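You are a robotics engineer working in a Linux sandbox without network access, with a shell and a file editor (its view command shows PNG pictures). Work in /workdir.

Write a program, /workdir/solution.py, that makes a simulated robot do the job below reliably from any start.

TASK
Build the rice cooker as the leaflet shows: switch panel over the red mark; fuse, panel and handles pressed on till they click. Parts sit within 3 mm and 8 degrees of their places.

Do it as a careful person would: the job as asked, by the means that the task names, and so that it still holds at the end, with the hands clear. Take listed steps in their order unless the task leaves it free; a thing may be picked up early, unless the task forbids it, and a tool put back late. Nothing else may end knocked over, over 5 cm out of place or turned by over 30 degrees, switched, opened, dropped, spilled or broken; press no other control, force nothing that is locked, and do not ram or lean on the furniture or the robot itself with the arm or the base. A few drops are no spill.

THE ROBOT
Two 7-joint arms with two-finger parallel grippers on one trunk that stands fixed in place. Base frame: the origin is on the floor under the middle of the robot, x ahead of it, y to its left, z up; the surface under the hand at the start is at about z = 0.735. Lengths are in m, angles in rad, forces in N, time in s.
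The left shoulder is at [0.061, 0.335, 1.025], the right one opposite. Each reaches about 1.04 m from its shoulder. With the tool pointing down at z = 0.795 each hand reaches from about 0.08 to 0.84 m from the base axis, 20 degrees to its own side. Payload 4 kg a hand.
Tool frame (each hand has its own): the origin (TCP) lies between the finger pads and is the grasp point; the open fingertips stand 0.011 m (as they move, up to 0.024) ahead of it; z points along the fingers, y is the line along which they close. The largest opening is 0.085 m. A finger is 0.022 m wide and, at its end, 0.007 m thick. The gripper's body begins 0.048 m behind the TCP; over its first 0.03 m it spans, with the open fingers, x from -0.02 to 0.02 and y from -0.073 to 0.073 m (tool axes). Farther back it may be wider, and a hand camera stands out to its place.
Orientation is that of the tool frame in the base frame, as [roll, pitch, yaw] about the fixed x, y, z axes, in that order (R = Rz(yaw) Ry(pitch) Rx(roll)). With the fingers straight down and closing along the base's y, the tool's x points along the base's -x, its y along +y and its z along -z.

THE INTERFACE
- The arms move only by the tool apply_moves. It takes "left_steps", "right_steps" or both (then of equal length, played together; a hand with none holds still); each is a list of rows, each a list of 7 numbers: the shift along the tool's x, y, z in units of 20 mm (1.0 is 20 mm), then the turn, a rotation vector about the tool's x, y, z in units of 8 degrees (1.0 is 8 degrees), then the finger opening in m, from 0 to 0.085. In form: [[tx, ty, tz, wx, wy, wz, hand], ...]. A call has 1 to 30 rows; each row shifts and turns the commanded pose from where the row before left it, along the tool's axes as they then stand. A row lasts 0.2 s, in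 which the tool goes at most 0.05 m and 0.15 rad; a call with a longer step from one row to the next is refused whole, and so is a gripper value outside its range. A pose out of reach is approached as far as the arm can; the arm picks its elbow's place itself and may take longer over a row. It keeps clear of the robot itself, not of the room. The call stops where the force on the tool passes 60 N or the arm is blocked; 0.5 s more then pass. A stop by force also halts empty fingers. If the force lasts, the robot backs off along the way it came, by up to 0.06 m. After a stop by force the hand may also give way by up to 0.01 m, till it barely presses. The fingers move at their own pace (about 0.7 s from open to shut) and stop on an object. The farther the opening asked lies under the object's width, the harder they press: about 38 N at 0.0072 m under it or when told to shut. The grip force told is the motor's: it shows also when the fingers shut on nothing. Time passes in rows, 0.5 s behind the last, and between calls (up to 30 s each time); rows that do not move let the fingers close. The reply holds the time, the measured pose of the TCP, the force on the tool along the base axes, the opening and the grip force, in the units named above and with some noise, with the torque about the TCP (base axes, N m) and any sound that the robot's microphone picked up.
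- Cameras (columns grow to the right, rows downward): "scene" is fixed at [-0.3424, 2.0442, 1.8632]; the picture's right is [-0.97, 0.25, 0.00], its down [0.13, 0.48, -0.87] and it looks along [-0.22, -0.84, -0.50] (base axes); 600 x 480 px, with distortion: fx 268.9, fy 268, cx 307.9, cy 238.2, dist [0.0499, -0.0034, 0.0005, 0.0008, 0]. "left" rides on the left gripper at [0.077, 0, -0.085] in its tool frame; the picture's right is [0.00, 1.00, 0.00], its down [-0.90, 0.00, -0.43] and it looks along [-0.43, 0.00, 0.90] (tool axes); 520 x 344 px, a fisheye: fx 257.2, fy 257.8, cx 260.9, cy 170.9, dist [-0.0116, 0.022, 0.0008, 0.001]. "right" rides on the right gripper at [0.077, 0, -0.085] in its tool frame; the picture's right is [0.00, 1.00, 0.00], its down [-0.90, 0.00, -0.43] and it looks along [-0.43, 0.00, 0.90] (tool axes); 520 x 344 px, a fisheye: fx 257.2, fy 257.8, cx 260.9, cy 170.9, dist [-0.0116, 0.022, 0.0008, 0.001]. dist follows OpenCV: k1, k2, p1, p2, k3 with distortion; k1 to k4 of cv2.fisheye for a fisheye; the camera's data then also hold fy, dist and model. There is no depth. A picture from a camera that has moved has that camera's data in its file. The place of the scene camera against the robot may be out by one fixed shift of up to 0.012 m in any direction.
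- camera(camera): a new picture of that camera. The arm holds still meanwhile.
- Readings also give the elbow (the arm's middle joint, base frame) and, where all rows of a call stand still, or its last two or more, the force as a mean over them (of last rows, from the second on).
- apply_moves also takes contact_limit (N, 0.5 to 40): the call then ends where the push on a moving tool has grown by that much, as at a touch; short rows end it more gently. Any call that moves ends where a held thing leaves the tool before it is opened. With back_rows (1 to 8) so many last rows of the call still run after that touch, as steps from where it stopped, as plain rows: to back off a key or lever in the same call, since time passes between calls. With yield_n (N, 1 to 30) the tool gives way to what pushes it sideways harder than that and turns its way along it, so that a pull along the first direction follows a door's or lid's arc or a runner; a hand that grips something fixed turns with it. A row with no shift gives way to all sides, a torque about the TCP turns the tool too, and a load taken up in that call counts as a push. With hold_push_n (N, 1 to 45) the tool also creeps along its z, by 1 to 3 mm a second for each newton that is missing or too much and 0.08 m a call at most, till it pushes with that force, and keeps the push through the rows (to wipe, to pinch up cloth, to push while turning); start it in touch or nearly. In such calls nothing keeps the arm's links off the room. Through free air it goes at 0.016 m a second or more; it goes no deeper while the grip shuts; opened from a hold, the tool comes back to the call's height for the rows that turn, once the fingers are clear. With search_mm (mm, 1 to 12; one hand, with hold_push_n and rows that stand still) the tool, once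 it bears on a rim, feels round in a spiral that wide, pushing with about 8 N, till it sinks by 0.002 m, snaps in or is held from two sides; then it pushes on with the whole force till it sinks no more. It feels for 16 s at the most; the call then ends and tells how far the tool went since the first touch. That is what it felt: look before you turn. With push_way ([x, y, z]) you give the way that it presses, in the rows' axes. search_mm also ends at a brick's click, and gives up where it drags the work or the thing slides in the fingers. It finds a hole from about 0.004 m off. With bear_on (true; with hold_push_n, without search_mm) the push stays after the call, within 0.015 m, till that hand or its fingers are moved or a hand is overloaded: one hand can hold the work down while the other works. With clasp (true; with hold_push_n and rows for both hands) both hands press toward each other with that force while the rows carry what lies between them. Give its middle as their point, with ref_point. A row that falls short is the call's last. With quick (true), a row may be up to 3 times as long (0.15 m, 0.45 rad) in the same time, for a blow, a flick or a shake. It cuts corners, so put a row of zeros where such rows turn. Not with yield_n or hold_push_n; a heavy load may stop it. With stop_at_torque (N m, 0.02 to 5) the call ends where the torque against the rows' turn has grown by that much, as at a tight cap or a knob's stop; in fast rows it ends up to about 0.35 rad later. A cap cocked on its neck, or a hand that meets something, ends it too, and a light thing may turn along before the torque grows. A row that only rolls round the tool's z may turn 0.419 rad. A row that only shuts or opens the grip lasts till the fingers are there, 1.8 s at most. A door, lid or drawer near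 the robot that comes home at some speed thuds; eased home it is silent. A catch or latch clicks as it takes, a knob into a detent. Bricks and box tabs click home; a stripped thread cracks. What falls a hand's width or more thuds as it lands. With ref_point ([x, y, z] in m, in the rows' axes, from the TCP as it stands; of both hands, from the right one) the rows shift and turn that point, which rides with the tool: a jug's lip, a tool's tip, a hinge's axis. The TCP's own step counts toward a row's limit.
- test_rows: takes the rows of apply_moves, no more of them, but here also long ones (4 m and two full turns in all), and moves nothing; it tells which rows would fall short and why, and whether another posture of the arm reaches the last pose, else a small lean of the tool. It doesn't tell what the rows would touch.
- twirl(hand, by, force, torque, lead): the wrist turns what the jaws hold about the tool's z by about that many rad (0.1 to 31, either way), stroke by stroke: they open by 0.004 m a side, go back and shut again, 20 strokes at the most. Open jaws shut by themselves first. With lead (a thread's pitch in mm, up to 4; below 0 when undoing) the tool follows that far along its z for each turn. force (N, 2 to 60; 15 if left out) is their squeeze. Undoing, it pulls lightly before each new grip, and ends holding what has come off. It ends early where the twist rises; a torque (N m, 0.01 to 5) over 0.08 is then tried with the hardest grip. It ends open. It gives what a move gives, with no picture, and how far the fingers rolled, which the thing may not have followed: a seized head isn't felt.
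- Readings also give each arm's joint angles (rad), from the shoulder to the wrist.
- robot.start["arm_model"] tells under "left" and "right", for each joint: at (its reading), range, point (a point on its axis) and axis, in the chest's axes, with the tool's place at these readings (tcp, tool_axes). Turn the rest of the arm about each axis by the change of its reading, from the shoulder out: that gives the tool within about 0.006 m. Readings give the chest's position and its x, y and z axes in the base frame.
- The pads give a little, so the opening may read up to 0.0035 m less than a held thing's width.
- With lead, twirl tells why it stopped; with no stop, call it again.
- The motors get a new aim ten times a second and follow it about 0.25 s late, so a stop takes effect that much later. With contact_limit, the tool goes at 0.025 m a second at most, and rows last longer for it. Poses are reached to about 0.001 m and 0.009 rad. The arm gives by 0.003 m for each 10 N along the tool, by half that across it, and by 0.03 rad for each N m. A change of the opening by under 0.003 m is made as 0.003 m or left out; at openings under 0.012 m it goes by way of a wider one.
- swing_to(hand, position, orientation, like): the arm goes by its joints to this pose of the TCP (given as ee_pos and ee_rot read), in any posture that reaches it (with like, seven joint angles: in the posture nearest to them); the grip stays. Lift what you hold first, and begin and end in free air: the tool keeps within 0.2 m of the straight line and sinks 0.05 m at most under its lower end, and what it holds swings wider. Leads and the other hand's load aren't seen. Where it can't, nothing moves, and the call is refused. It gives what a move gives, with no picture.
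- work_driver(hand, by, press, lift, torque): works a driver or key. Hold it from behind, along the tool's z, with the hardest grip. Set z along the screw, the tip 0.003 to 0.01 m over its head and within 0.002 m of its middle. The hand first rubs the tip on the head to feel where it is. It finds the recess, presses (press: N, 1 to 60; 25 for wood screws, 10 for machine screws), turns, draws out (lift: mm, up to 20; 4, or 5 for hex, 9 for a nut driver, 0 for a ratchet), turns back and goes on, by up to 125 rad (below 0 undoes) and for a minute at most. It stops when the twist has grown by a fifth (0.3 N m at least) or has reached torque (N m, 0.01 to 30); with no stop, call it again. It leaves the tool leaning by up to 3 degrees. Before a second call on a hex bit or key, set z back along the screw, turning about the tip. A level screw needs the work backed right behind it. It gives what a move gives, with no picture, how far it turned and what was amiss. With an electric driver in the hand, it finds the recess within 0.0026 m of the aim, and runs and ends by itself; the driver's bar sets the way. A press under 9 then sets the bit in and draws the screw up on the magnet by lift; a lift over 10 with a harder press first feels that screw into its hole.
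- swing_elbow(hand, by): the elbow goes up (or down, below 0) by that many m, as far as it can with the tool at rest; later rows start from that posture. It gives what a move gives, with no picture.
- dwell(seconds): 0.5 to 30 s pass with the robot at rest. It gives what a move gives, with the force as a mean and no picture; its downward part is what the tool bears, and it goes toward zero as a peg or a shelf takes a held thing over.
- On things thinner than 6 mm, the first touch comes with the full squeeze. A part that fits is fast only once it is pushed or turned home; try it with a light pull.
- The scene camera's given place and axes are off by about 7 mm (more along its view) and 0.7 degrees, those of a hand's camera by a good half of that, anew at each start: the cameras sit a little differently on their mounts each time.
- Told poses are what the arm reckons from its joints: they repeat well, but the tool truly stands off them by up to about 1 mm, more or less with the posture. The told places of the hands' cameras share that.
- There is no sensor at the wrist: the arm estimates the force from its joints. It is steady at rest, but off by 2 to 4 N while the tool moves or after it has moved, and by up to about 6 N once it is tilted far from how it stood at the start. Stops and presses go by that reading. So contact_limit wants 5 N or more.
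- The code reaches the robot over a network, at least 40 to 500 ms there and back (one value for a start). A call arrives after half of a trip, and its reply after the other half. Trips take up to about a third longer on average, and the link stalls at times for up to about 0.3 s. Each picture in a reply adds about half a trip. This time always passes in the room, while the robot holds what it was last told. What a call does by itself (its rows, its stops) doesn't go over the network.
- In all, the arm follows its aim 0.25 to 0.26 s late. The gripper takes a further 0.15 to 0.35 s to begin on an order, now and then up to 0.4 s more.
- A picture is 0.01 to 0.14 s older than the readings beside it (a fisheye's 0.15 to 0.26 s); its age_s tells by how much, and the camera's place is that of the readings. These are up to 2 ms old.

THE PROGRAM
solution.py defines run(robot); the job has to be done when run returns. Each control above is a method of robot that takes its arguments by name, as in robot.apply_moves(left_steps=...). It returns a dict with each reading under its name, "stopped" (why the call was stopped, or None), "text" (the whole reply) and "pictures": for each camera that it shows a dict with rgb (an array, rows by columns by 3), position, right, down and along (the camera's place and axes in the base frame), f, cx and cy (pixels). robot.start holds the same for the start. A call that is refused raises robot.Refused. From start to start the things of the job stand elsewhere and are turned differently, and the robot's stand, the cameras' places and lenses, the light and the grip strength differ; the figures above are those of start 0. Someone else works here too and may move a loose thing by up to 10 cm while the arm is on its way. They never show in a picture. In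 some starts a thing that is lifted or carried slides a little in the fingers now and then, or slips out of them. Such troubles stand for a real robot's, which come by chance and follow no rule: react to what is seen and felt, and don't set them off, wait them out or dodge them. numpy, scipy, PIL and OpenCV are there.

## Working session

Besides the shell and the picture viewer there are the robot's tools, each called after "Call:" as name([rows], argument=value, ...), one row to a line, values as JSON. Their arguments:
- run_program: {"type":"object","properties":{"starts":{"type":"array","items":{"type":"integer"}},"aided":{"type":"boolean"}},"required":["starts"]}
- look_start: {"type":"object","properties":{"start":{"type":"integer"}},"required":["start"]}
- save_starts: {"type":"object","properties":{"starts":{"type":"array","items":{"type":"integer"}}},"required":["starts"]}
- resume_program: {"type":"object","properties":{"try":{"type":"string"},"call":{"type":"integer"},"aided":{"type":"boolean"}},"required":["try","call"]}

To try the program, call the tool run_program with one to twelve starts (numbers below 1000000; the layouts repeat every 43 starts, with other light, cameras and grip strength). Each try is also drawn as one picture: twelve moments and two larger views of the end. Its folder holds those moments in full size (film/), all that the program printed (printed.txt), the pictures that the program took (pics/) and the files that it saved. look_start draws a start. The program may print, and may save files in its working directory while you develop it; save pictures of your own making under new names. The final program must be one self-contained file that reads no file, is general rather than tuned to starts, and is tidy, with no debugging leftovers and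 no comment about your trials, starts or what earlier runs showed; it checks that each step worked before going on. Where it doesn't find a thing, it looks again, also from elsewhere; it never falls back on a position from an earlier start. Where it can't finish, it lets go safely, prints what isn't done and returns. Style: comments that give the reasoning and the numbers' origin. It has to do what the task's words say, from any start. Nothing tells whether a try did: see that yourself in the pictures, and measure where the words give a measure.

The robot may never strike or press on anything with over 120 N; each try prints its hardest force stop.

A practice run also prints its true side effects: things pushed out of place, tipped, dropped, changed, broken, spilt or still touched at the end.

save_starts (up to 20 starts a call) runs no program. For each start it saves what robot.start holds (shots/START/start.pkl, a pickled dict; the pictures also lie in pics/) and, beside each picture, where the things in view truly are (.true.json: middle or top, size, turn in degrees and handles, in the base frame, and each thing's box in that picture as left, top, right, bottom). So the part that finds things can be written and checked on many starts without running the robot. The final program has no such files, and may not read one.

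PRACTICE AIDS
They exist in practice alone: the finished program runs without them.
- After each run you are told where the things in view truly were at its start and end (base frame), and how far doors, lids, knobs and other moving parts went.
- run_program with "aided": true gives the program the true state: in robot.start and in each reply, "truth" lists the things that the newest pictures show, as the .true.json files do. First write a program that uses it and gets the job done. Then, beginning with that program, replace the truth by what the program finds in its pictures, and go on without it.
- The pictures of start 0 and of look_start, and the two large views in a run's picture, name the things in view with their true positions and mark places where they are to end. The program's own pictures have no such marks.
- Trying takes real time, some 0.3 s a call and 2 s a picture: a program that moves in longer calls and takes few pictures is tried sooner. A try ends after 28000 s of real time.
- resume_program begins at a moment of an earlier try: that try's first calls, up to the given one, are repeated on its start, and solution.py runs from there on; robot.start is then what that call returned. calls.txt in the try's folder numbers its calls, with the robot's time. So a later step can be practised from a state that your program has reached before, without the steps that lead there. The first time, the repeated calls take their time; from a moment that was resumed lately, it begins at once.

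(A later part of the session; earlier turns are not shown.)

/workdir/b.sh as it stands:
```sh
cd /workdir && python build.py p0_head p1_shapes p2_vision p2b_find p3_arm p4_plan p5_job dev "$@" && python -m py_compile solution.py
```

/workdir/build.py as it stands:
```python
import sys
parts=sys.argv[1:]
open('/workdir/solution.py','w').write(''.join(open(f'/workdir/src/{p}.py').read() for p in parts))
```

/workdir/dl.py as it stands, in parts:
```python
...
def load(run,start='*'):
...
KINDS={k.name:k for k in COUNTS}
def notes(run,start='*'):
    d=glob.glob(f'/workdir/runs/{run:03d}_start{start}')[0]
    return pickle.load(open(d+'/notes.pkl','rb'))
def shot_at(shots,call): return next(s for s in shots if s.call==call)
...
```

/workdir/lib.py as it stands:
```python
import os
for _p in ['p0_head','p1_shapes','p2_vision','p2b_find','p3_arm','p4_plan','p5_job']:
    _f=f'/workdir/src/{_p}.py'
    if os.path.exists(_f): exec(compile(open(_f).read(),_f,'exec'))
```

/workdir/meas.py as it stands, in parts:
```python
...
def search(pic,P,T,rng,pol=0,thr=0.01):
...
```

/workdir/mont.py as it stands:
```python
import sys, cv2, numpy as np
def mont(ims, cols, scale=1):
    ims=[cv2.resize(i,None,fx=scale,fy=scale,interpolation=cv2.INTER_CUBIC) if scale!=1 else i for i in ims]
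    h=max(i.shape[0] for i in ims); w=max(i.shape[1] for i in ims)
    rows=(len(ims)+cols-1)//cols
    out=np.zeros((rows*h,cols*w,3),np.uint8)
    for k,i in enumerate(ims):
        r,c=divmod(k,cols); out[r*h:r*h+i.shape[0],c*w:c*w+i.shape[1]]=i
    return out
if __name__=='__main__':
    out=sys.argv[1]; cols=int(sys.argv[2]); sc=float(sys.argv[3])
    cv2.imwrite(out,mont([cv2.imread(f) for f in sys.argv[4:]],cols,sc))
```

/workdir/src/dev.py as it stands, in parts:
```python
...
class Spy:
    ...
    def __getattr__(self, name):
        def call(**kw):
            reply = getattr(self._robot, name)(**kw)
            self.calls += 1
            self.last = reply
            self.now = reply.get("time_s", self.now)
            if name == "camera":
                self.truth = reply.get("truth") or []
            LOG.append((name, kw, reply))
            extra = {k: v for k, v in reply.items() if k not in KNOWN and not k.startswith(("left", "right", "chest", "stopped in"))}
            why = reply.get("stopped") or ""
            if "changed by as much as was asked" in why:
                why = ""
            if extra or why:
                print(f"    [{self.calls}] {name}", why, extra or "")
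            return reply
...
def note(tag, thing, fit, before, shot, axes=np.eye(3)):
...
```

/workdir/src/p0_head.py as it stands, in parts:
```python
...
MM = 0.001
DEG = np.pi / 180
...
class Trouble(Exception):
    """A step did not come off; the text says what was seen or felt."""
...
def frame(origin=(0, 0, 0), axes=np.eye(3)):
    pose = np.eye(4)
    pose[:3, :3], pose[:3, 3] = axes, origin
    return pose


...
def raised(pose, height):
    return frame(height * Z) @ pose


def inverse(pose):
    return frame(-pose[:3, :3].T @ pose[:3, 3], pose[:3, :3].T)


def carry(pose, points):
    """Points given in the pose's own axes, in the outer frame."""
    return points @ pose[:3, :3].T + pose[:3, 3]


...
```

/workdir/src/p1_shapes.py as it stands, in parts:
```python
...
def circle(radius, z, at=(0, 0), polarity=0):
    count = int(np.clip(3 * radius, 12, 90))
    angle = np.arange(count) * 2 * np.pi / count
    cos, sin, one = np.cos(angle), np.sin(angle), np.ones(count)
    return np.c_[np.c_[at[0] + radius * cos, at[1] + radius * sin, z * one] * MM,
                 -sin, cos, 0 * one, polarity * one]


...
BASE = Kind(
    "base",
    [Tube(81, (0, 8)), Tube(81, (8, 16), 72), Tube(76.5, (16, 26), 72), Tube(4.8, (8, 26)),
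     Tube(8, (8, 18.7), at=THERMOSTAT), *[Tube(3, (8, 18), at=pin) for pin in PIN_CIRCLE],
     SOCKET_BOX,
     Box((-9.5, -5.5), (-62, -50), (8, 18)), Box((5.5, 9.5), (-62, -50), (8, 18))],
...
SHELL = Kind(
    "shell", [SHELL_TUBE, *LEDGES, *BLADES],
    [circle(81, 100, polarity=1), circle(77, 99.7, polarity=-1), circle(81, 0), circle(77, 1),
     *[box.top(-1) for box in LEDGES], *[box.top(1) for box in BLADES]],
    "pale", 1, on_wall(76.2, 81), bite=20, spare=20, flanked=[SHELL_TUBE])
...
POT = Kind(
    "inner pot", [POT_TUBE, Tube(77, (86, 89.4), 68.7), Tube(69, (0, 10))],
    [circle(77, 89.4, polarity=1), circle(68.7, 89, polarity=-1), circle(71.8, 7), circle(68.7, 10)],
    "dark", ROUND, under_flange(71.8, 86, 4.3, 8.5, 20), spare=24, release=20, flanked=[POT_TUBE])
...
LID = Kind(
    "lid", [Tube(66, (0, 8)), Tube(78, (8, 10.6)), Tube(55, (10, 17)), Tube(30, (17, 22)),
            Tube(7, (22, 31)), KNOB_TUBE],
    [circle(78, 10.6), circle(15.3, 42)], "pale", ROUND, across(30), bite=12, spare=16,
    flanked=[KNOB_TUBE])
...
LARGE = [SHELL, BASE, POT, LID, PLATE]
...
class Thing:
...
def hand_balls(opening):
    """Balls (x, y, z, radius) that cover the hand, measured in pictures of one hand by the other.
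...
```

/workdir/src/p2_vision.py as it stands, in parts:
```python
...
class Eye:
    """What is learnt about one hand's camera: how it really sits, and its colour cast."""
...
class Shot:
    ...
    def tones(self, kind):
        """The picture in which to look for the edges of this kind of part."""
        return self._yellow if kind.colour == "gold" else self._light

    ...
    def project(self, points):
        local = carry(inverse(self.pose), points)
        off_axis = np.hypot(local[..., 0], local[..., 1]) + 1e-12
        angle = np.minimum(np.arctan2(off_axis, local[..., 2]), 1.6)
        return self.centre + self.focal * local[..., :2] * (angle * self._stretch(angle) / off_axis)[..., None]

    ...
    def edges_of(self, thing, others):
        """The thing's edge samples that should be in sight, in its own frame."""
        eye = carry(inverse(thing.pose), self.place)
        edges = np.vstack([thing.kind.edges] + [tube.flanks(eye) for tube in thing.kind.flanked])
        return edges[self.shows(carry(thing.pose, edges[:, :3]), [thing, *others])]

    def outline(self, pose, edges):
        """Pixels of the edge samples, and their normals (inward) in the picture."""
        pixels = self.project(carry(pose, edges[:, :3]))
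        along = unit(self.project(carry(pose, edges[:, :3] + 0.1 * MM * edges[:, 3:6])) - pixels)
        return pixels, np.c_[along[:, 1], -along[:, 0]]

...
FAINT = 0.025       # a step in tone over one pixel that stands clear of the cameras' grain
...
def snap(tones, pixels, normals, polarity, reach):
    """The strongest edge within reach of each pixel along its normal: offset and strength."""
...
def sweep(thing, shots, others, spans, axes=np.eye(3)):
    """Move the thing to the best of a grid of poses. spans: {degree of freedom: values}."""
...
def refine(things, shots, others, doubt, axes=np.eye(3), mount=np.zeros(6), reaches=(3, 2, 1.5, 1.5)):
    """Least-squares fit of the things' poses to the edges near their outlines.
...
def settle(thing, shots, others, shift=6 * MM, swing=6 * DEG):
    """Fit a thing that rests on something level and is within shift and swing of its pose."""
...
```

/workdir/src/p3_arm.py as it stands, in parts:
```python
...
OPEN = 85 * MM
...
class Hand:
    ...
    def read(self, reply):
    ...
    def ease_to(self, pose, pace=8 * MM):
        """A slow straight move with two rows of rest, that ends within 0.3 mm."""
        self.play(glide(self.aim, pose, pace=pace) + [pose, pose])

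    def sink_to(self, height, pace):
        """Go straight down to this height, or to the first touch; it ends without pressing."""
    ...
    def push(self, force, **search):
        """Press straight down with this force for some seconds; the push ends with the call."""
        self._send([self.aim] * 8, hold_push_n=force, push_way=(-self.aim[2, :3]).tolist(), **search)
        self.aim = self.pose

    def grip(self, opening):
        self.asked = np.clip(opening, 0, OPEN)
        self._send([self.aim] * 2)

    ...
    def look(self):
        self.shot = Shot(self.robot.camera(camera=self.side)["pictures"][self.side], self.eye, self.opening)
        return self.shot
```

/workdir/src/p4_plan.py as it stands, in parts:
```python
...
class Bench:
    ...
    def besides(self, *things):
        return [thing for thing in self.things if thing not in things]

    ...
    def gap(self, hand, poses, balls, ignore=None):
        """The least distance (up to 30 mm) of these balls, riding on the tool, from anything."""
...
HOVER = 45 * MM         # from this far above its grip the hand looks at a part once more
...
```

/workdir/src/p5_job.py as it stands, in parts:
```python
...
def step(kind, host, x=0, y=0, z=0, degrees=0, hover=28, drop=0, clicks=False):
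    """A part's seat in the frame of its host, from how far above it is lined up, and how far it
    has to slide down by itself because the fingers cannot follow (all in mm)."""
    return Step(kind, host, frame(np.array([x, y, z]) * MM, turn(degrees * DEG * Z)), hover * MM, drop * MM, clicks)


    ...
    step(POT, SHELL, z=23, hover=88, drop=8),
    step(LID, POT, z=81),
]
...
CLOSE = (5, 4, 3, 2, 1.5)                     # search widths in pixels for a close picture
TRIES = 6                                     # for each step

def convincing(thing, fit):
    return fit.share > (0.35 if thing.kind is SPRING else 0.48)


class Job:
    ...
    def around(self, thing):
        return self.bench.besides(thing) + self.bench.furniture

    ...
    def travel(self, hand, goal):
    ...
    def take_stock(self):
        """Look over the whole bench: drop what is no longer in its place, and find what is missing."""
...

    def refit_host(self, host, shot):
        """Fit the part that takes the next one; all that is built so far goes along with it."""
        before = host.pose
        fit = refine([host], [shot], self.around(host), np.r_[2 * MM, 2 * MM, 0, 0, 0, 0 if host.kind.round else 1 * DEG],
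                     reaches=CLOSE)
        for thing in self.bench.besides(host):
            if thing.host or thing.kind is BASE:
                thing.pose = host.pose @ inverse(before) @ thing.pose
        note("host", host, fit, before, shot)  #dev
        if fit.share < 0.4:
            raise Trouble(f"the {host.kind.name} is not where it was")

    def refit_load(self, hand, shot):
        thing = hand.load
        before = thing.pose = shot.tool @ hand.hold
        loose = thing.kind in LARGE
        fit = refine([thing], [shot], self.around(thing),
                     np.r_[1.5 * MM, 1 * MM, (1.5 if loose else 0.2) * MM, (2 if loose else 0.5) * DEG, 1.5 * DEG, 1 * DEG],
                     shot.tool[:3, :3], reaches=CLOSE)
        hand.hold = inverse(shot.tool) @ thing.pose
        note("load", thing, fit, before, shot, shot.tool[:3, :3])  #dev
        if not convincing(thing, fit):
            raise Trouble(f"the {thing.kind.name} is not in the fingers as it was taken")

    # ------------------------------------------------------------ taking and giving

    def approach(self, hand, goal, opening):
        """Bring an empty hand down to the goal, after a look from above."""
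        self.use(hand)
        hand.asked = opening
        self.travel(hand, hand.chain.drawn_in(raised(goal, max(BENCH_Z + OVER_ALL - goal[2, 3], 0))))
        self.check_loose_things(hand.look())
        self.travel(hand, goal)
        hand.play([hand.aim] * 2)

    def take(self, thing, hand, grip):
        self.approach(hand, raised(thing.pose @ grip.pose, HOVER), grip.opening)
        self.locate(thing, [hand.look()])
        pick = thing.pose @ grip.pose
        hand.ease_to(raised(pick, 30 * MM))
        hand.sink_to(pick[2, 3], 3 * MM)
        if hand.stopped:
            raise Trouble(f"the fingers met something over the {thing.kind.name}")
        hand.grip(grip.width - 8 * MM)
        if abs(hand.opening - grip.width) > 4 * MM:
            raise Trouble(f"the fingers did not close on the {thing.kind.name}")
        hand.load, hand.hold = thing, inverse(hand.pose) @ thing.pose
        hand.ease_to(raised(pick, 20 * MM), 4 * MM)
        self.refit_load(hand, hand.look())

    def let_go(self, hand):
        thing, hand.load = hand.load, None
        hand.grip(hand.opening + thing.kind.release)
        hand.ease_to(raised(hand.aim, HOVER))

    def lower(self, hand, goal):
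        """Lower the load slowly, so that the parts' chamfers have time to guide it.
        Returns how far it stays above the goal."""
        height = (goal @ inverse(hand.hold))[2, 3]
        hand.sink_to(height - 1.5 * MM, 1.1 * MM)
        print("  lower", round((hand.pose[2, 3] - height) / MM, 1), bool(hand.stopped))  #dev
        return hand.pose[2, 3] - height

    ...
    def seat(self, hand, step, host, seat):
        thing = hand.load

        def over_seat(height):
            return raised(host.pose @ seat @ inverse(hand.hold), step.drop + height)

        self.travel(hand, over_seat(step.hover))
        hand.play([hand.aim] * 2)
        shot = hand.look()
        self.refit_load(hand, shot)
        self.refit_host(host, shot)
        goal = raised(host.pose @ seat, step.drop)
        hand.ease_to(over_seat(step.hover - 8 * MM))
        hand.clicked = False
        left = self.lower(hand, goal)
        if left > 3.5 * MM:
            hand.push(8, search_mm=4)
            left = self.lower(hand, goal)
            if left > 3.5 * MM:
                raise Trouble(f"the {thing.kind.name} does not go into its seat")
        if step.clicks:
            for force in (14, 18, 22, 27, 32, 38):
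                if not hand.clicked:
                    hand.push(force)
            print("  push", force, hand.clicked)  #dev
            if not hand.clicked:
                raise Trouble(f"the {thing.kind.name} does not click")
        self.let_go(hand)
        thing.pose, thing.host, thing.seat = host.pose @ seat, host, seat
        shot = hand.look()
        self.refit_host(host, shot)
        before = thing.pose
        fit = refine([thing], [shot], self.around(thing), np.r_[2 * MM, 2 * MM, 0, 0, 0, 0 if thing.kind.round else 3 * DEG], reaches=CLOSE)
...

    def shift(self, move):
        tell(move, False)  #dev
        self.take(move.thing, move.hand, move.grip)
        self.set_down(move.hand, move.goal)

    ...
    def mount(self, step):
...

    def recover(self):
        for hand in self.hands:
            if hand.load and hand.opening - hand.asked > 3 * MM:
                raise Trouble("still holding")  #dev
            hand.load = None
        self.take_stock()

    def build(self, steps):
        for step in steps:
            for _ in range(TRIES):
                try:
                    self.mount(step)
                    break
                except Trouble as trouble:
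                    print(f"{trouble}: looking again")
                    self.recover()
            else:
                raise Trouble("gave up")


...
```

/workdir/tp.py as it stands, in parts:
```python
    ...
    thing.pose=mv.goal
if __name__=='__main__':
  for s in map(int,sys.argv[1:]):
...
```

```bash
cd /workdir && python - <<'E'
def sub(f,a,b,n=1):
    s=open(f).read(); assert a in s,(f,a); open(f,'w').write(s.replace(a,b,n))
def between(f,a,b,new):
    s=open(f).read(); i=s.index(a); j=s.index(b,i); open(f,'w').write(s[:i]+new+s[j:])
f='src/p5_job.py'
sub(f,'step(LID, POT, z=81)','step(LID, SHELL, z=105, hover=45)')
between(f,'    def refit_host(','    # ------------------------------------------------------------ taking','''    def refit_host(self, host, shot):
        """Fit the part that takes the next one; all that is built so far goes along with it."""
        before, others = host.pose, self.around(host)
        fit = refine([host], [shot], others, np.r_[2 * MM, 2 * MM, 0, 0, 0, 1 * DEG], reaches=CLOSE)
        if not convincing(host, fit):
            host.pose = before
            fit = settle(host, [shot], others, 12 * MM, 6 * DEG)
        note("host", host, fit, before, shot)  #dev
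        if not convincing(host, fit):
            host.pose = before
            raise Trouble(f"the {host.kind.name} is not where it was")
        for thing in self.bench.besides(host):
            if thing.host or thing.kind is BASE:
                thing.pose = host.pose @ inverse(before) @ thing.pose

    def refit_load(self, hand, shot):
        """One picture hardly tells a shift along the tool's z from one along its x. A part slides
        down between the pads, if at all, so x is held closer unless the part is large."""
        thing, axes = hand.load, shot.tool[:3, :3]
        before = thing.pose = shot.tool @ hand.hold
        others = self.around(thing)
        doubt = (np.r_[1.5 * MM, 1 * MM, 2 * MM, 2 * DEG, 2 * DEG, 1 * DEG] if thing.kind in LARGE else
                 np.r_[0.15 * MM, 1 * MM, 2 * MM, 0.5 * DEG, 1 * DEG, 1 * DEG])
        fit = refine([thing], [shot], others, doubt, axes, reaches=CLOSE)
        if not convincing(thing, fit):
            note("slid", thing, fit, before, shot, axes)  #dev
            thing.pose = before
            sweep(thing, [shot], others, {2: np.arange(-3, 13) * MM, 4: np.arange(-12, 13, 3) * DEG}, axes)
            fit = refine([thing], [shot], others, doubt + 1.5 * MM * np.eye(6)[0], axes, reaches=CLOSE)
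        note("load", thing, fit, before, shot, axes)  #dev
        if not convincing(thing, fit):
            thing.pose = before
            raise Trouble(f"the {thing.kind.name} is not in the fingers as it was taken")
        hand.hold = inverse(shot.tool) @ thing.pose

    def check_seat(self, thing, shot):
        """See that a part that was just let go sits where it should."""
        self.refit_host(thing.host, shot)
        before = thing.pose
        fit = refine([thing], [shot], self.around(thing), np.r_[2 * MM, 2 * MM, 0, 0, 0, 0 if thing.kind.round else 3 * DEG], reaches=CLOSE)
        note("seat", thing, fit, before, shot)  #dev

''')
sub(f,'''        hand.load, hand.hold = thing, inverse(hand.pose) @ thing.pose
''','''        hand.load, hand.hold, self.origin = thing, inverse(hand.pose) @ raised(thing.pose, GIVE), thing.pose
''')
sub(f,'''        hand.ease_to(raised(hand.aim, HOVER))
''','''        hand.ease_to(raised(hand.aim, HOVER))
        if self.bench.gap(hand, [hand.aim], hand_balls(OPEN), thing) > 5 * MM:
            hand.grip(OPEN)
''')
sub(f,'''hand.sink_to(height - 1.5 * MM, 1.1 * MM)''','''hand.sink_to(height - GIVE, 1.1 * MM)''')
sub(f,'''TRIES = 6 ''','''GIVE = 0.9 * MM                               # of the pads, while they press a part on something
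# Where a part is tried next if it stays on the rim of its seat, in mm along the tool's x and y.
TRIALS = [(0, 0), (0, 0), (-1.3, 0), (1.3, 0), (0, 1.2), (0, -1.2), (-2.6, 0), (2.6, 0)]
TRIES = 6 ''')
between(f,'        self.travel(hand, over_seat(step.hover))','        if step.clicks:','''        self.travel(hand, over_seat(step.hover))
        hand.clicked = False
        for trial in TRIALS:
            hand.ease_to(over_seat(step.hover))
            shot = hand.look()
            self.refit_load(hand, shot)
            self.refit_host(host, shot)
            aside = hand.aim[:3, :2] @ trial * (MM, MM, 0)
            hand.ease_to(frame(aside) @ over_seat(step.hover - 8 * MM))
            # The shallowest seat, the fuse's, is 6 mm deep; the arm backs off a touch by 2 mm.
            if self.lower(hand, raised(host.pose @ seat, step.drop)) < 4.2 * MM:
                break
            hand.ease_to(raised(hand.aim, 10 * MM), 3 * MM)
        else:
            raise Trouble(f"the {thing.kind.name} does not go into its seat")
''')
between(f,'''        shot = hand.look()
        self.refit_host(host, shot)
        before = thing.pose''','    def shift(','''        self.check_seat(thing, hand.look())

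''')
sub(f,'''                    hand.push(force)
            print("  push", force, hand.clicked)  #dev''','''                    hand.push(force)
                    print("  push", force, hand.clicked)  #dev''')
between(f,'    def recover(','    def build(','''    def put_back(self, hand):
        """Return the load to where it was taken."""
        put = self.origin @ inverse(hand.hold)
        self.travel(hand, raised(put, HOVER))
        hand.load.pose = self.origin
        hand.sink_to(put[2, 3] - 3 * MM, 2 * MM)
        thing = hand.load
        self.let_go(hand)
        thing.pose = self.origin

    def recover(self):
        for hand in self.hands:
            if hand.load and hand.opening - hand.asked > 3 * MM:
                self.put_back(hand)
            elif hand.load:
                self.bench.things.remove(hand.load)
                hand.load = None
        self.take_stock()

''')
sub(f,'''        for step in steps:
            for _ in range(TRIES):
                try:
                    self.mount(step)
                    break
''','''        for step in steps:
            built = sum(thing.host is not None for thing in self.bench.things)
            for _ in range(TRIES):
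                try:
                    if sum(thing.host is not None for thing in self.bench.things) == built:
                        self.mount(step)
                    break
''')
sub(f,'TRIES = 6 ','TRIES = 3 ')
sub('src/dev.py','''            why = reply.get("stopped") or ""
''','''            why = reply.get("stopped") or ""
            if why and "changed by as much" not in why:
                extra["open"] = reply.get("left_opening"), reply.get("right_opening")
''')
E
sh b.sh
```

```text
(no output)
```

Call:
run_program(starts=[1,2,3,4,5,6], aided=true)

```text
start 1: the program ran to its end; ended at 254 s after 131 calls; force stops 0; side effects: none; picture: runs/017_start1/film.png
truly, at the start (base frame, m): rice cooker base middle [0.595, -0.164, 0.748], turned 1.0 degrees; ceramic post middle [0.392, -0.033, 0.746], turned 78.0 degrees; ceramic post middle [0.69, -0.047, 0.746], turned 53.0 degrees; ceramic post middle [0.366, -0.095, 0.746], turned 35.0 degrees; switch arm middle [0.547, 0.071, 0.739], turned -54.0 degrees; sensor spring middle [0.592, -0.04, 0.741], turned 89.0 degrees; heating plate middle [0.407, 0.203, 0.745], turned -178.0 degrees; pot sensor middle [0.446, -0.092, 0.743], turned 178.0 degrees; rice cooker shell middle [0.701, 0.13, 0.785], turned -90.0 degrees; inner pot middle [0.707, -0.378, 0.78], turned -94.0 degrees; rice cooker lid middle [0.524, -0.355, 0.756], turned -94.0 degrees; switch panel middle [0.738, -0.236, 0.743], turned -87.0 degrees; side handle middle [0.464, -0.222, 0.744], turned 87.0 degrees; side handle middle [0.506, 0.007, 0.744], turned 104.0 degrees; steel thumb nut middle [0.535, 0.313, 0.741], turned -90.0 degrees; steel thumb nut middle [0.48, 0.313, 0.741], turned -90.0 degrees
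truly, at the end (base frame, m): rice cooker base middle [0.595, -0.164, 0.748], turned 1.0 degrees; ceramic post middle [0.392, -0.033, 0.746], turned 78.0 degrees; ceramic post middle [0.637, -0.026, 0.746], turned 53.0 degrees; ceramic post middle [0.366, -0.095, 0.746], turned 35.0 degrees; switch arm middle [0.547, 0.071, 0.739], turned -54.0 degrees; sensor spring middle [0.592, -0.04, 0.741], turned 89.0 degrees; heating plate middle [0.407, 0.203, 0.745], turned -178.0 degrees; pot sensor middle [0.446, -0.092, 0.743], turned 178.0 degrees; rice cooker shell middle [0.701, 0.13, 0.785], turned -90.0 degrees; inner pot middle [0.707, -0.378, 0.78], turned -94.0 degrees; rice cooker lid middle [0.524, -0.355, 0.756], turned -94.0 degrees; thermal fuse middle [0.743, -0.124, 0.741], turned -143.0 degrees; switch panel middle [0.738, -0.236, 0.743], turned -87.0 degrees; side handle middle [0.464, -0.222, 0.744], turned 87.0 degrees; side handle middle [0.506, 0.007, 0.744], turned 104.0 degrees
SPY)
    ~~~~^^^^^
  File "solution.py", line 1715, in run
    job.build(STEPS)
    ~~~~~~~~~^^^^^^^
  File "solution.py", line 1709, in build
    raise Trouble("gave up")
<run_path>.Trouble: gave up

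end 131 253.8

start 2: the program ran to its end; ended at 370 s after 201 calls; force stops 0; side effects: none; picture: runs/017_start2/film.png
truly, at the start (base frame, m): rice cooker base middle [0.635, -0.089, 0.748], turned -86.0 degrees; ceramic post middle [0.405, 0.075, 0.746], turned 158.0 degrees; ceramic post middle [0.752, -0.171, 0.746], turned 128.0 degrees; switch arm middle [0.49, -0.24, 0.739], turned -2.0 degrees; sensor spring middle [0.683, -0.223, 0.741], turned 172.0 degrees; heating plate middle [0.471, 0.179, 0.745], turned -178.0 degrees; pot sensor middle [0.373, -0.185, 0.743], turned -18.0 degrees; rice cooker shell middle [0.675, 0.123, 0.785], turned -88.0 degrees; inner pot middle [0.715, -0.384, 0.78], turned -90.0 degrees; rice cooker lid middle [0.465, -0.403, 0.756], turned 152.0 degrees; thermal fuse middle [0.447, 0.047, 0.741], turned -175.0 degrees; switch panel middle [0.547, -0.223, 0.743], turned -95.0 degrees; side handle middle [0.751, -0.247, 0.744], turned -133.0 degrees; side handle middle [0.44, -0.154, 0.744], turned 139.0 degrees; steel thumb nut middle [0.535, 0.313, 0.741], turned -90.0 degrees; steel thumb nut middle [0.48, 0.313, 0.741], turned -90.0 degrees
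truly, at the end (base frame, m): rice cooker base middle [0.635, -0.089, 0.748], turned -86.0 degrees; ceramic post middle [0.405, 0.075, 0.746], turned 158.0 degrees; ceramic post middle [0.755, -0.169, 0.746], turned 129.0 degrees; ceramic post middle [0.678, -0.086, 0.754], turned -98.0 degrees; switch arm middle [0.49, -0.24, 0.739], turned -2.0 degrees; sensor spring middle [0.683, -0.223, 0.741], turned 172.0 degrees; heating plate middle [0.471, 0.179, 0.745], turned -178.0 degrees; pot sensor middle [0.373, -0.185, 0.743], turned -18.0 degrees; rice cooker shell middle [0.675, 0.123, 0.785], turned -88.0 degrees; inner pot middle [0.715, -0.384, 0.78], turned -90.0 degrees; rice cooker lid middle [0.465, -0.403, 0.756], turned 152.0 degrees; thermal fuse middle [0.447, 0.047, 0.741], turned -175.0 degrees; switch panel middle [0.547, -0.223, 0.743], turned -95.0 degrees; side handle middle [0.751, -0.247, 0.744], turned -133.0 degrees; side handle middle [0.44, -0.154, 0.744], turned 139.0 degrees; rice cooker leaflet middle [0.904, -0.066, 0.868], turned -90.0 degrees
SPY)
    ~~~~^^^^^
  File "solution.py", line 1715, in run
    job.build(STEPS)
    ~~~~~~~~~^^^^^^^
  File "solution.py", line 1709, in build
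    raise Trouble("gave up")
<run_path>.Trouble: gave up

end 201 369.7

start 3: the program ran to its end; ended at 1112 s after 645 calls; force stops 0; side effects: none; picture: runs/017_start3/film.png
truly, at the start (base frame, m): rice cooker base middle [0.605, -0.081, 0.748], turned -96.0 degrees; ceramic post middle [0.447, -0.101, 0.746], turned 25.0 degrees; ceramic post middle [0.332, -0.259, 0.746], turned 54.0 degrees; ceramic post middle [0.48, -0.181, 0.746], turned 170.0 degrees; switch arm middle [0.358, -0.116, 0.739], turned -62.0 degrees; sensor spring middle [0.683, -0.25, 0.741], turned 24.0 degrees; heating plate middle [0.342, 0.119, 0.745], turned 111.0 degrees; pot sensor middle [0.433, -0.219, 0.743], turned 137.0 degrees; rice cooker shell middle [0.685, 0.155, 0.785], turned -82.0 degrees; inner pot middle [0.711, -0.359, 0.78], turned -89.0 degrees; rice cooker lid middle [0.528, -0.36, 0.756], turned -90.0 degrees; thermal fuse middle [0.732, -0.108, 0.741], turned -44.0 degrees; switch panel middle [0.658, -0.202, 0.763], turned 2.0 degrees; side handle middle [0.732, -0.18, 0.744], turned -162.0 degrees; side handle middle [0.547, -0.218, 0.744], turned -99.0 degrees; steel thumb nut middle [0.48, 0.313, 0.741], turned -90.0 degrees
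truly, at the end (base frame, m): rice cooker base middle [0.605, -0.082, 0.748], turned -97.0 degrees; rice cooker shell middle [0.597, -0.081, 0.801], turned -96.0 degrees; inner pot middle [0.605, -0.082, 0.818], turned -97.0 degrees; rice cooker lid middle [0.606, -0.082, 0.877], turned -97.0 degrees; switch panel middle [0.516, -0.072, 0.787], turned -96.0 degrees; side handle middle [0.617, 0.012, 0.83], turned 83.0 degrees; side handle middle [0.596, -0.176, 0.83], turned -96.0 degrees; motor end bell middle [0.525, 0.393, 0.754], turned 0.0 degrees; motor stator middle [0.525, 0.478, 0.753], turned 0.0 degrees; steel thumb nut middle [0.48, 0.313, 0.741], turned -90.0 degrees; steel thumb nut middle [0.535, 0.313, 0.741], turned -90.0 degrees; front fan guard middle [0.7, 0.371, 0.754], turned 0.0 degrees; motor rotor middle [0.755, 0.508, 0.8], turned -90.0 degrees; guard cap middle [0.755, 0.581, 0.742], turned -90.0 degrees
end 645 1112.3

start 4: the program ran to its end; ended at 331 s after 181 calls; force stops 0; side effects: none; picture: runs/017_start4/film.png
truly, at the start (base frame, m): rice cooker base middle [0.659, -0.142, 0.748], turned -96.0 degrees; ceramic post middle [0.605, -0.006, 0.746], turned 8.0 degrees; ceramic post middle [0.523, -0.007, 0.746], turned -91.0 degrees; ceramic post middle [0.455, -0.049, 0.746], turned -43.0 degrees; switch arm middle [0.44, -0.19, 0.739], turned -30.0 degrees; heating plate middle [0.508, 0.124, 0.745], turned -146.0 degrees; pot sensor middle [0.81, -0.295, 0.743], turned 108.0 degrees; rice cooker shell middle [0.751, 0.08, 0.785], turned -90.0 degrees; inner pot middle [0.738, -0.428, 0.78], turned -95.0 degrees; rice cooker lid middle [0.463, -0.388, 0.756], turned -140.0 degrees; thermal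 fuse middle [0.799, -0.067, 0.741], turned -113.0 degrees; switch panel middle [0.517, -0.215, 0.743], turned 54.0 degrees; side handle middle [0.527, -0.118, 0.744], turned -25.0 degrees; side handle middle [0.732, -0.288, 0.744], turned 139.0 degrees; steel thumb nut middle [0.53, 0.263, 0.741], turned -90.0 degrees; steel thumb nut middle [0.585, 0.263, 0.741], turned -90.0 degrees
truly, at the end (base frame, m): rice cooker base middle [0.66, -0.142, 0.748], turned -96.0 degrees; ceramic post middle [0.702, -0.147, 0.754], turned 3.0 degrees; ceramic post middle [0.644, -0.104, 0.754], turned -98.0 degrees; ceramic post middle [0.636, -0.176, 0.754], turned -50.0 degrees; switch arm middle [0.44, -0.19, 0.739], turned -30.0 degrees; sensor spring middle [0.792, -0.131, 0.741], turned 58.0 degrees; heating plate middle [0.508, 0.124, 0.745], turned -146.0 degrees; pot sensor middle [0.81, -0.295, 0.743], turned 108.0 degrees; rice cooker shell middle [0.751, 0.08, 0.785], turned -90.0 degrees; inner pot middle [0.738, -0.428, 0.78], turned -95.0 degrees; rice cooker lid middle [0.463, -0.388, 0.756], turned -140.0 degrees; thermal fuse middle [0.799, -0.067, 0.741], turned -113.0 degrees; switch panel middle [0.517, -0.215, 0.743], turned 54.0 degrees; side handle middle [0.527, -0.118, 0.744], turned -25.0 degrees; side handle middle [0.732, -0.288, 0.744], turned 139.0 degrees
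SPY)
    ~~~~^^^^^
  File "solution.py", line 1715, in run
    job.build(STEPS)
    ~~~~~~~~~^^^^^^^
  File "solution.py", line 1709, in build
    raise Trouble("gave up")
<run_path>.Trouble: gave up

end 181 329.9

start 5: the program ran to its end; ended at 962 s after 515 calls; force stops 0; side effects: none; picture: runs/017_start5/film.png
truly, at the start (base frame, m): rice cooker base middle [0.605, -0.099, 0.748], turned -90.0 degrees; ceramic post middle [0.44, -0.114, 0.746], turned 84.0 degrees; ceramic post middle [0.575, -0.228, 0.746], turned 152.0 degrees; ceramic post middle [0.45, 0.055, 0.746], turned 47.0 degrees; switch arm middle [0.364, -0.139, 0.739], turned 24.0 degrees; sensor spring middle [0.724, -0.015, 0.741], turned -44.0 degrees; heating plate middle [0.445, 0.185, 0.745], turned -67.0 degrees; pot sensor middle [0.745, -0.147, 0.743], turned -49.0 degrees; rice cooker shell middle [0.693, 0.14, 0.785], turned -92.0 degrees; inner pot middle [0.708, -0.368, 0.78], turned -91.0 degrees; rice cooker lid middle [0.354, -0.35, 0.756], turned 92.0 degrees; thermal fuse middle [0.536, 0.035, 0.741], turned 4.0 degrees; switch panel middle [0.72, -0.236, 0.743], turned 137.0 degrees; side handle middle [0.435, -0.018, 0.744], turned 13.0 degrees; side handle middle [0.508, -0.222, 0.744], turned -63.0 degrees; steel thumb nut middle [0.535, 0.313, 0.741], turned -90.0 degrees
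truly, at the end (base frame, m): rice cooker base middle [0.604, -0.098, 0.748], turned -90.0 degrees; rice cooker shell middle [0.596, -0.097, 0.801], turned -91.0 degrees; rice cooker lid middle [0.605, -0.097, 0.877], turned 92.0 degrees; switch panel middle [0.514, -0.096, 0.787], turned -91.0 degrees; side handle middle [0.606, -0.003, 0.83], turned 89.0 degrees; motor end bell middle [0.525, 0.393, 0.754], turned 0.0 degrees; steel thumb nut middle [0.48, 0.313, 0.741], turned -90.0 degrees; motor stator middle [0.525, 0.478, 0.753], turned 0.0 degrees; steel thumb nut middle [0.535, 0.313, 0.741], turned -90.0 degrees; spacer sleeve middle [0.48, 0.543, 0.741], turned -90.0 degrees; front fan guard middle [0.7, 0.371, 0.754], turned 0.0 degrees; motor rotor middle [0.755, 0.508, 0.8], turned -90.0 degrees; guard cap middle [0.755, 0.581, 0.742], turned -90.0 degrees
end 515 962.1

start 6: the program ran to its end; ended at 938 s after 579 calls; force stops 0; side effects: none; picture: runs/017_start6/film.png
truly, at the start (base frame, m): rice cooker base middle [0.614, -0.105, 0.748], turned -90.0 degrees; ceramic post middle [0.508, -0.083, 0.746], turned 165.0 degrees; ceramic post middle [0.388, -0.126, 0.746], turned -87.0 degrees; ceramic post middle [0.734, -0.249, 0.746], turned 50.0 degrees; switch arm middle [0.477, -0.192, 0.739], turned -114.0 degrees; sensor spring middle [0.408, -0.022, 0.741], turned -162.0 degrees; heating plate middle [0.474, 0.191, 0.745], turned 12.0 degrees; pot sensor middle [0.746, -0.088, 0.743], turned 18.0 degrees; rice cooker shell middle [0.679, 0.161, 0.785], turned -86.0 degrees; inner pot middle [0.688, -0.376, 0.78], turned -97.0 degrees; rice cooker lid middle [0.427, -0.351, 0.756], turned 137.0 degrees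; thermal fuse middle [0.615, 0.019, 0.741], turned 176.0 degrees; switch panel middle [0.681, -0.244, 0.743], turned 167.0 degrees; side handle middle [0.458, 0.051, 0.744], turned 78.0 degrees; side handle middle [0.603, -0.24, 0.744], turned 120.0 degrees; steel thumb nut middle [0.535, 0.313, 0.741], turned -90.0 degrees
truly, at the end (base frame, m): rice cooker base middle [0.615, -0.105, 0.748], turned -90.0 degrees; heating plate middle [0.616, -0.105, 0.764], turned 30.0 degrees; pot sensor middle [0.616, -0.105, 0.771], turned 20.0 degrees; rice cooker shell middle [0.607, -0.105, 0.801], turned -90.0 degrees; inner pot middle [0.615, -0.104, 0.818], turned -98.0 degrees; rice cooker lid middle [0.616, -0.106, 0.877], turned 147.0 degrees; switch panel middle [0.525, -0.105, 0.787], turned -90.0 degrees; side handle middle [0.617, -0.011, 0.83], turned 90.0 degrees; motor end bell middle [0.525, 0.393, 0.754], turned 0.0 degrees; motor stator middle [0.525, 0.478, 0.753], turned 0.0 degrees; steel thumb nut middle [0.48, 0.313, 0.741], turned -90.0 degrees; spacer sleeve middle [0.48, 0.543, 0.741], turned -90.0 degrees; steel thumb nut middle [0.535, 0.313, 0.741], turned -90.0 degrees; front fan guard middle [0.7, 0.371, 0.754], turned 0.0 degrees; motor rotor middle [0.755, 0.508, 0.8], turned -90.0 degrees; guard cap middle [0.755, 0.581, 0.742], turned -90.0 degrees
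end 579 937.9
```

```bash
cd /workdir && cat > f.py <<'E'
import sys,re,glob
# odd lines of a run's logs
for a in sys.argv[1:]:
  run,_,st=a.partition(':')
  for d in sorted(glob.glob(f'/workdir/runs/{int(run):03d}_start{st or "*"}')):
    print('=====',d.split('/')[-1]); head=None; tb=False
    for l in open(d+'/dev.txt'):
        l=l.rstrip(); show=False
        if l.startswith('['): head=l; continue
        if l.startswith('Traceback'): tb=True
        if tb:
            if l and not l.startswith(' ') and 'Traceback' not in l: print(l[:200])
            continue
        m=re.match(r'\s+\[\d+\] (\w+) (\w+) ([\d.]+)/(\d+) d\[([^\]]*)\] r\[([^\]]*)\]',l)
        if m:
            d3=[abs(float(x)) for x in m[5].split()]; r3=[abs(float(x)) for x in m[6].split()]
            show=float(m[3])<(.4 if m[2]=='spring' else .53) or int(m[4])<25 or max(d3)>(3.5 if m[1]=='loose' else 2.4 if m[1]!='seat' else 1.6) or max(r3)>4
        elif l.startswith('  lower'): show=not -1.5<float(l.split()[1])<3.4
        elif l.startswith('  check'): show=bool(re.search(r' 0\.[0-3]',l))
        elif l.startswith('   still'): show=bool(re.search(r'\[ *0\.[0-4]',l))
        elif l.startswith('  push'): show=int(l.split()[1])>=27
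        elif l.startswith('  faces'): show='z agree 1.0' not in l or float(l.split()[1])<.9
        elif l.startswith('    mark') or "{'heard': 'snap'}" in l: show=False
        else: show=True
        if show:
            if head: print(head[:130]); head=None
            print(l[:230])
E
python f.py 17
```

```text
===== 017_start1
[22] t=43 ceramic post SEAT right w15 [690. -45. 746.] h90 l0 -> [ 594. -120.  743.] h91 l0
  [39] host base 0.47/243 d[-0.   0.9  0. ] r[ 0.   0.  -0.1] | t-e [ 0.3 -3.2  0. ] tilt 0
the base is not where it was: looking again
[64] t=131 ceramic post SEAT right w15 [691. -45. 746.] h90 l0 -> [ 594. -120.  743.] h91 l0
  [71] loose post 0.00/63 d[-3.8  8.   0. ] r[0. 0. 0.] | t-e [-50.9  11.2   0. ] tilt 0
the ceramic post is not where it was: looking again
  found ceramic post 0.82 [636. -24. 746.] [0. 0. 1.]
[89] t=178 ceramic post SEAT right w15 [636. -24. 746.] h90 l0 -> [ 594. -120.  743.] h91 l0
  [106] host base 0.48/243 d[-0.1  1.   0. ] r[ 0.   0.  -0.2] | t-e [ 0.6 -3.1  0. ] tilt 0
the base is not where it was: looking again
<run_path>.Trouble: gave up
===== 017_start2
[22] t=47 ceramic post SEAT right w15 [776. -44. 746.] h45 l21 -> [678. -86. 743.] h64 l21
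  [30] loose post 0.08/62 d[ 9.8 -2.8  0. ] r[0. 0. 0.] | t-e [-47.6 -47.6   0. ] tilt 0
the ceramic post is not where it was: looking again
   still sensor spring [  0.49 238.  ]
   still ceramic post [  0.05 249.  ]
  found ceramic post 0.66 [738. -94. 746.] [0. 0. 1.]
[75] t=150 ceramic post SEAT right w15 [ 754. -171.  746.] h15 l7 -> [614. -54. 743.] h19 l7
  [88] slid post 0.30/43 d[-0.  -1.8 -2.5] r[-0.   0.1  0. ] | t-e [1.7 2.3 2.6] tilt 0
  [88] load post 0.49/43 d[-0.   1.2 -2.8] r[-0.   5.9  0. ] | t-e [ 1.7 -0.7  2.9] tilt 0
  [93] slid post 0.32/41 d[ 0.  -1.6  1.5] r[ 0.   0.1 -0. ] | t-e [1.6 0.4 0.9] tilt 6
  [93] load post 0.33/42 d[ 0.2 -1.3  1.6] r[ 0.  3. -0.] | t-e [1.4 0.1 0.8] tilt 6
the ceramic post is not in the fingers as it was taken: looking again
[119] t=228 ceramic post SEAT right w15 [ 756. -170.  746.] h30 l7 -> [614. -54. 743.] h34 l7
  [132] slid post 0.38/39 d[-0.  -0.2 -2.6] r[ 0.   0.1 -0. ] | t-e [1.1 0.8 2.5] tilt 0
  [132] load post 0.41/39 d[-0.3 -0.2 -2.3] r[ 0.   2.9 -0. ] | t-e [1.4 0.8 2.2] tilt 0
the ceramic post is not in the fingers as it was taken: looking again
[156] t=290 ceramic post SEAT right w15 [ 756. -168.  746.] h30 l7 -> [614. -54. 743.] h34 l7
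  [173] slid post 0.44/50 d[-0.  -0.4 -0.7] r[ 0.   0.1 -0. ] | t-e [2.3 0.6 0.6] tilt 0
  [173] load post 0.46/52 d[-0.  -0.3 -0.6] r[-0.   0.1  0. ] | t-e [2.3 0.5 0.5] tilt 0
the ceramic post is not in the fingers as it was taken: looking again
<run_path>.Trouble: gave up
===== 017_start3
[152] t=263 thermal fuse SEAT right w12 [416.  -4. 743.] h150 l0 -> [ 622. -122.  743.] h83 l0
  [166] slid fuse 0.48/46 d[-0.  -0.1 -0.1] r[-0.   0.   0.1] | t-e [-0.3  0.  -0.2] tilt 0
  lower 6.5 True
  lower 6.5 True
[190] t=325 switch arm SEAT left w9 [ 383. -102.  739.] h-152 l0 -> [604. -82. 743.] h173 l0
    [205] apply_moves stopped in row 5 (left hand): the held thing left the tool; the commanded pose is now the measured one {'open': (0.0, 0.0852)}
the left hand was stopped in row 5 (left hand): the held thing left the tool; the commanded pose is now the measured one: looking again
   still pot sensor [  0.48 400.  ]
  found switch arm 0.57 [486. -50. 739.] [0. 0. 1.]
  found pot sensor 0.47 [ 432. -219.  743.] [0. 0. 1.]
[225] t=382 switch arm SEAT right w9 [486. -50. 739.] h83 l0 -> [604. -82. 743.] h-7 l0
  [243] slid arm 0.45/29 d[ 0.  -0.1 -0.7] r[-0.   0.1  0.1] | t-e [-0.8  0.1 -0.4] tilt 0
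  [243] load arm 0.62/26 d[-0.  -0.1 -4.1] r[-0.  -2.7  0.1] | t-e [-0.7  0.   1.6] tilt 0
  lower 4.8 True
  lower 4.9 True
  lower 5.1 True
  lower 4.8 True
  lower 4.8 True
  lower 4.8 True
  lower 21.7 True
  lower 4.5 True
the switch arm does not go into its seat: looking again
   still sensor spring [  0.46 212.  ]
[307] t=537 switch arm SEAT right w9 [486. -50. 739.] h83 l0 -> [606. -82. 743.] h-7 l0
  [326] slid arm 0.45/29 d[ 0.  -0.1 -0.4] r[-0.  -0.   0.1] | t-e [-0.7 -0.1 -0.7] tilt 0
  [326] load arm 0.73/26 d[ 0.2 -0.2 -4.2] r[-0.  -2.7  0.1] | t-e [-0.8 -0.2  1.8] tilt 0
  lower 5.6 True
  lower 5.0 True
  lower 20.4 True
  lower 4.9 True
  lower 19.9 True
  lower 4.8 True
  lower 20.8 True
[447] t=762 shell SEAT left w5 [696. 157. 785.] h8 l0 -> [604. -82. 751.] h-7 l0
  [463] host base 0.69/95 d[2.6 0.1 0. ] r[0. 0. 0.] | t-e [-3.   0.4  0. ] tilt 0
[471] t=800 side handle SEAT right w46 [ 547. -218.  743.] h80 l0 -> [ 594. -176.  821.] h83 l0
  lower 3.7 True
[524] t=889 switch panel SEAT right w46 [ 658. -201.  763.] h90 l14 -> [514. -72. 759.] h-7 l14
  lower 4.2 True
[552] t=936 inner pot SEAT right w8 [ 709. -359.  780.] h30 l20 -> [606. -82. 782.] h23 l20
  [565] load pot 0.61/176 d[-0.3  1.1  3.6] r[-1.7 -0.5  0. ] | t-e [-0.7 -0.7 -2. ] tilt 2
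  [579] seat pot 0.61/221 d[-1.8  0.7  0. ] r[0. 0. 0.] | t-e [ 0.9 -0.9 -0.7] tilt 0
[579] t=997 lid SEAT right w30 [ 527. -359.  756.] h30 l0 -> [606. -82. 856.] h23 l0
  [595] host shell 0.13/31 d[-8.   2.9  0. ] r[0.  0.  1.8] | t-e [ 8.5 -3.   0. ] tilt 0
the shell is not where it was: looking again
[621] t=1071 lid SEAT right w30 [ 527. -358.  756.] h90 l0 -> [606. -82. 856.] h83 l0
  [637] host shell 0.70/20 d[ 0.2 -0.1  0. ] r[0.  0.  0.2] | t-e [ 0.4 -0.2  0. ] tilt 0
  [644] seat lid 0.71/145 d[ 0.5 -2.8  0. ] r[0. 0. 0.] | t-e [0.8 0.5 0. ] tilt 0
===== 017_start4
  found sensor spring 0.59 [ 794. -131.  741.] [0. 0. 1.]
[48] t=107 ceramic post SEAT right w15 [523.  -5. 746.] h90 l0 -> [ 642. -103.  743.] h84 l0
  lower 8.1 True
[76] t=151 ceramic post SEAT right w15 [454. -47. 746.] h90 l0 -> [ 635. -176.  743.] h84 l0
  faces 0.71 z agree 1.0 y agree 1.0
the pictures do not show which way up the thermal fuse lies: looking again
  faces 0.72 z agree 1.0 y agree -1.0
the pictures do not show which way up the thermal fuse lies: looking again
  faces 0.71 z agree 1.0 y agree 1.0
the pictures do not show which way up the thermal fuse lies: looking again
<run_path>.Trouble: gave up
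===== 017_start5
[22] t=45 ceramic post SEAT right w15 [ 574. -227.  746.] h90 l0 -> [646. -98. 743.] h90 l0
  [29] loose post 0.49/63 d[0.1 0.  0. ] r[0. 0. 0.] | t-e [ 0.7 -0.9  0. ] tilt 0
[71] t=144 ceramic post SEAT right w15 [448.  55. 746.] h90 l0 -> [ 583. -135.  743.] h90 l0
  faces 0.89 z agree 1.0 y agree 1.0
  [112] loose fuse 0.43/162 d[1.1 0.2 0. ] r[ 0. -0.  0.] | t-e [ 0.3 -0.   0. ] tilt 90
the thermal fuse is not where it was: looking again
   still inner pot [  0.49 626.  ]
[269] t=492 pot sensor SEAT left w25 [ 744. -145.  743.] h-45 l28 -> [605. -97. 768.] h-76 l28
  [284] load sensor 0.52/84 d[-0.   0.8 -0.9] r[ 0.  -0.1 -0. ] | t-e [-2.   0.8  1.7] tilt 0
  lower 4.1 True
[357] t=673 side handle SEAT left w46 [433. -17. 743.] h-166 l0 -> [602.  -2. 821.] h-89 l0
  lower 6.1 True
[439] t=817 switch panel SEAT right w46 [354.   6. 763.] h60 l7 -> [511. -97. 759.] h180 l7
  [465] seat panel 0.72/18 d[1.3 0.5 0. ] r[ 0.   0.  -0.6] | t-e [-0.4  0.4  0. ] tilt 0
[465] t=866 inner pot SEAT right w8 [ 708. -366.  780.] h-150 l20 -> [605. -97. 782.] h-150 l20
  [477] load pot 0.62/190 d[ 0.2 -0.2  3.5] r[0.6 0.1 0. ] | t-e [ 0.3  0.5 -2.2] tilt 0
  [491] seat pot 0.65/223 d[-1.4  2.7  0. ] r[0. 0. 0.] | t-e [ 0.2 -1.4 -0.7] tilt 0
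===== 017_start6
[68] t=136 ceramic post SEAT right w15 [ 734. -249.  746.] h75 l0 -> [ 595. -141.  743.] h75 l0
  faces 0.39 z agree 1.0 y agree -1.0
  faces 0.65 z agree 1.0 y agree 1.0
the pictures do not show which way up the thermal fuse lies: looking again
  faces 0.73 z agree 1.0 y agree 1.0
[189] t=312 thermal fuse SEAT right w12 [360.  94. 743.] h60 l0 -> [ 638. -143.  743.] h90 l0
  lower 3.9 True
[289] t=466 pot sensor SEAT right w25 [747. -88. 743.] h-165 l7 -> [ 615. -106.  768.] h-165 l7
  faces 0 z agree 1.0 y agree 1.0
[404] t=642 switch panel down right w46 [ 681. -245.  743.] h77 l7 -> [380. -24. 743.] h137 l7
  [416] load panel 0.70/10 d[-0.   0.7 -0.8] r[ 0.  -0.  -0.1] | t-e [ 0.4 -0.1  0.6] tilt 90
[451] t=716 switch panel SEAT right w46 [360.  -5. 763.] h120 l7 -> [ 525. -105.  759.] h180 l7
  [468] slid panel 0.38/45 d[-0.  -0.1 -2.1] r[ 0.1 -0.2 -0.5] | t-e [ 0.  -1.   6.5] tilt 1
  [468] load panel 0.58/64 d[ 0.7 -0.6  8.9] r[-0.  13.  -0.1] | t-e [-0.7 -0.5 -4.6] tilt 1
  lower 7.2 True
  lower 21.5 True
  [478] host shell 0.45/100 d[0.1 1.3 0. ] r[0.  0.  4.8] | t-e [1.8 0.9 1. ] tilt 1
the shell is not where it was: looking again
[503] t=804 switch panel SEAT right w46 [356.   3. 763.] h119 l7 -> [ 525. -106.  759.] h180 l7
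  [528] seat panel 0.70/10 d[ 1.7 -1.7  0. ] r[0.  0.  0.2] | t-e [-1.6  2.5  0. ] tilt 0
[528] t=850 inner pot SEAT right w8 [ 688. -376.  780.] h-150 l20 -> [ 617. -106.  782.] h-150 l20
  [554] seat pot 0.83/219 d[-1.7  2.4  0. ] r[0. 0. 0.] | t-e [ 0.  -0.  -0.7] tilt 0
```

```bash
cd /workdir && cat > see.py <<'E'
from dl import *
import sys,functools
@functools.cache
def get(run,st): return load(run,st),notes(run,st)
def scene(run,st,call,tag=None):
    (L,shots),N=get(run,st)
    n=[n for n in N if n[0]==call and (tag is None or n[1]==tag)][-1]
    s=shot_at(shots,call);s.eye=Eye();s.eye.error=n[5];s.eye.gain=n[7]
    return s,Thing(KINDS[n[2]],n[3]),[Thing(KINDS[a],p) for a,p in n[6]],n
def view(s,th,others,size=420,dots=True,gamma=.8):
    e=s.edges_of(th,others)
    allp=s.project(carry(th.pose,th.kind.skin));allp=np.clip(allp,0,[520,344])
    c=(allp.min(0)+allp.max(0))/2;half=max(28,(allp.max(0)-allp.min(0)).max()/2*1.15+6);scale=size/2/half
    M=np.array([[scale,0,size/2-scale*c[0]],[0,scale,size/2-scale*c[1]]])
    im=cv2.warpAffine((255*(s.rgb[...,::-1]/255)**gamma).astype(np.uint8),M,(size,size),flags=cv2.INTER_CUBIC)
    if len(e) and dots:
        px,nm=s.outline(th.pose,e);off,stg=snap(s.tones(th.kind),px,nm,e[:,6],1.5)
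        for p,o,g in zip(px,off,stg):
            col=(0,255,0) if abs(o)<.8 and g>FAINT else (0,0,255) if g<=FAINT else (255,0,255)
            cv2.circle(im,tuple(np.round((M@[*p,1])*16).astype(int)),20,col,-1,cv2.LINE_AA,4)
    return im
if __name__=='__main__':
    ims=[]
    for a in sys.argv[1:]:
        run,st,call,*tag=a.split(':')
        s,th,others,n=scene(int(run),int(st),int(call),*tag)
        im=view(s,th,others);cv2.putText(im,f"{a} {n[8][0]:.2f}",(4,14),0,.5,(0,255,255));ims.append(im)
    cv2.imwrite('v/a.png',mont(ims,4))
E
python see.py 17:1:39:host 17:2:88:load 17:2:132:load 17:2:173:load 17:3:166:slid 17:3:243:slid 17:3:595:host 17:3:565:load 17:5:29 17:5:112 17:6:468:slid 17:6:478:host
```

```text
(no output)
```

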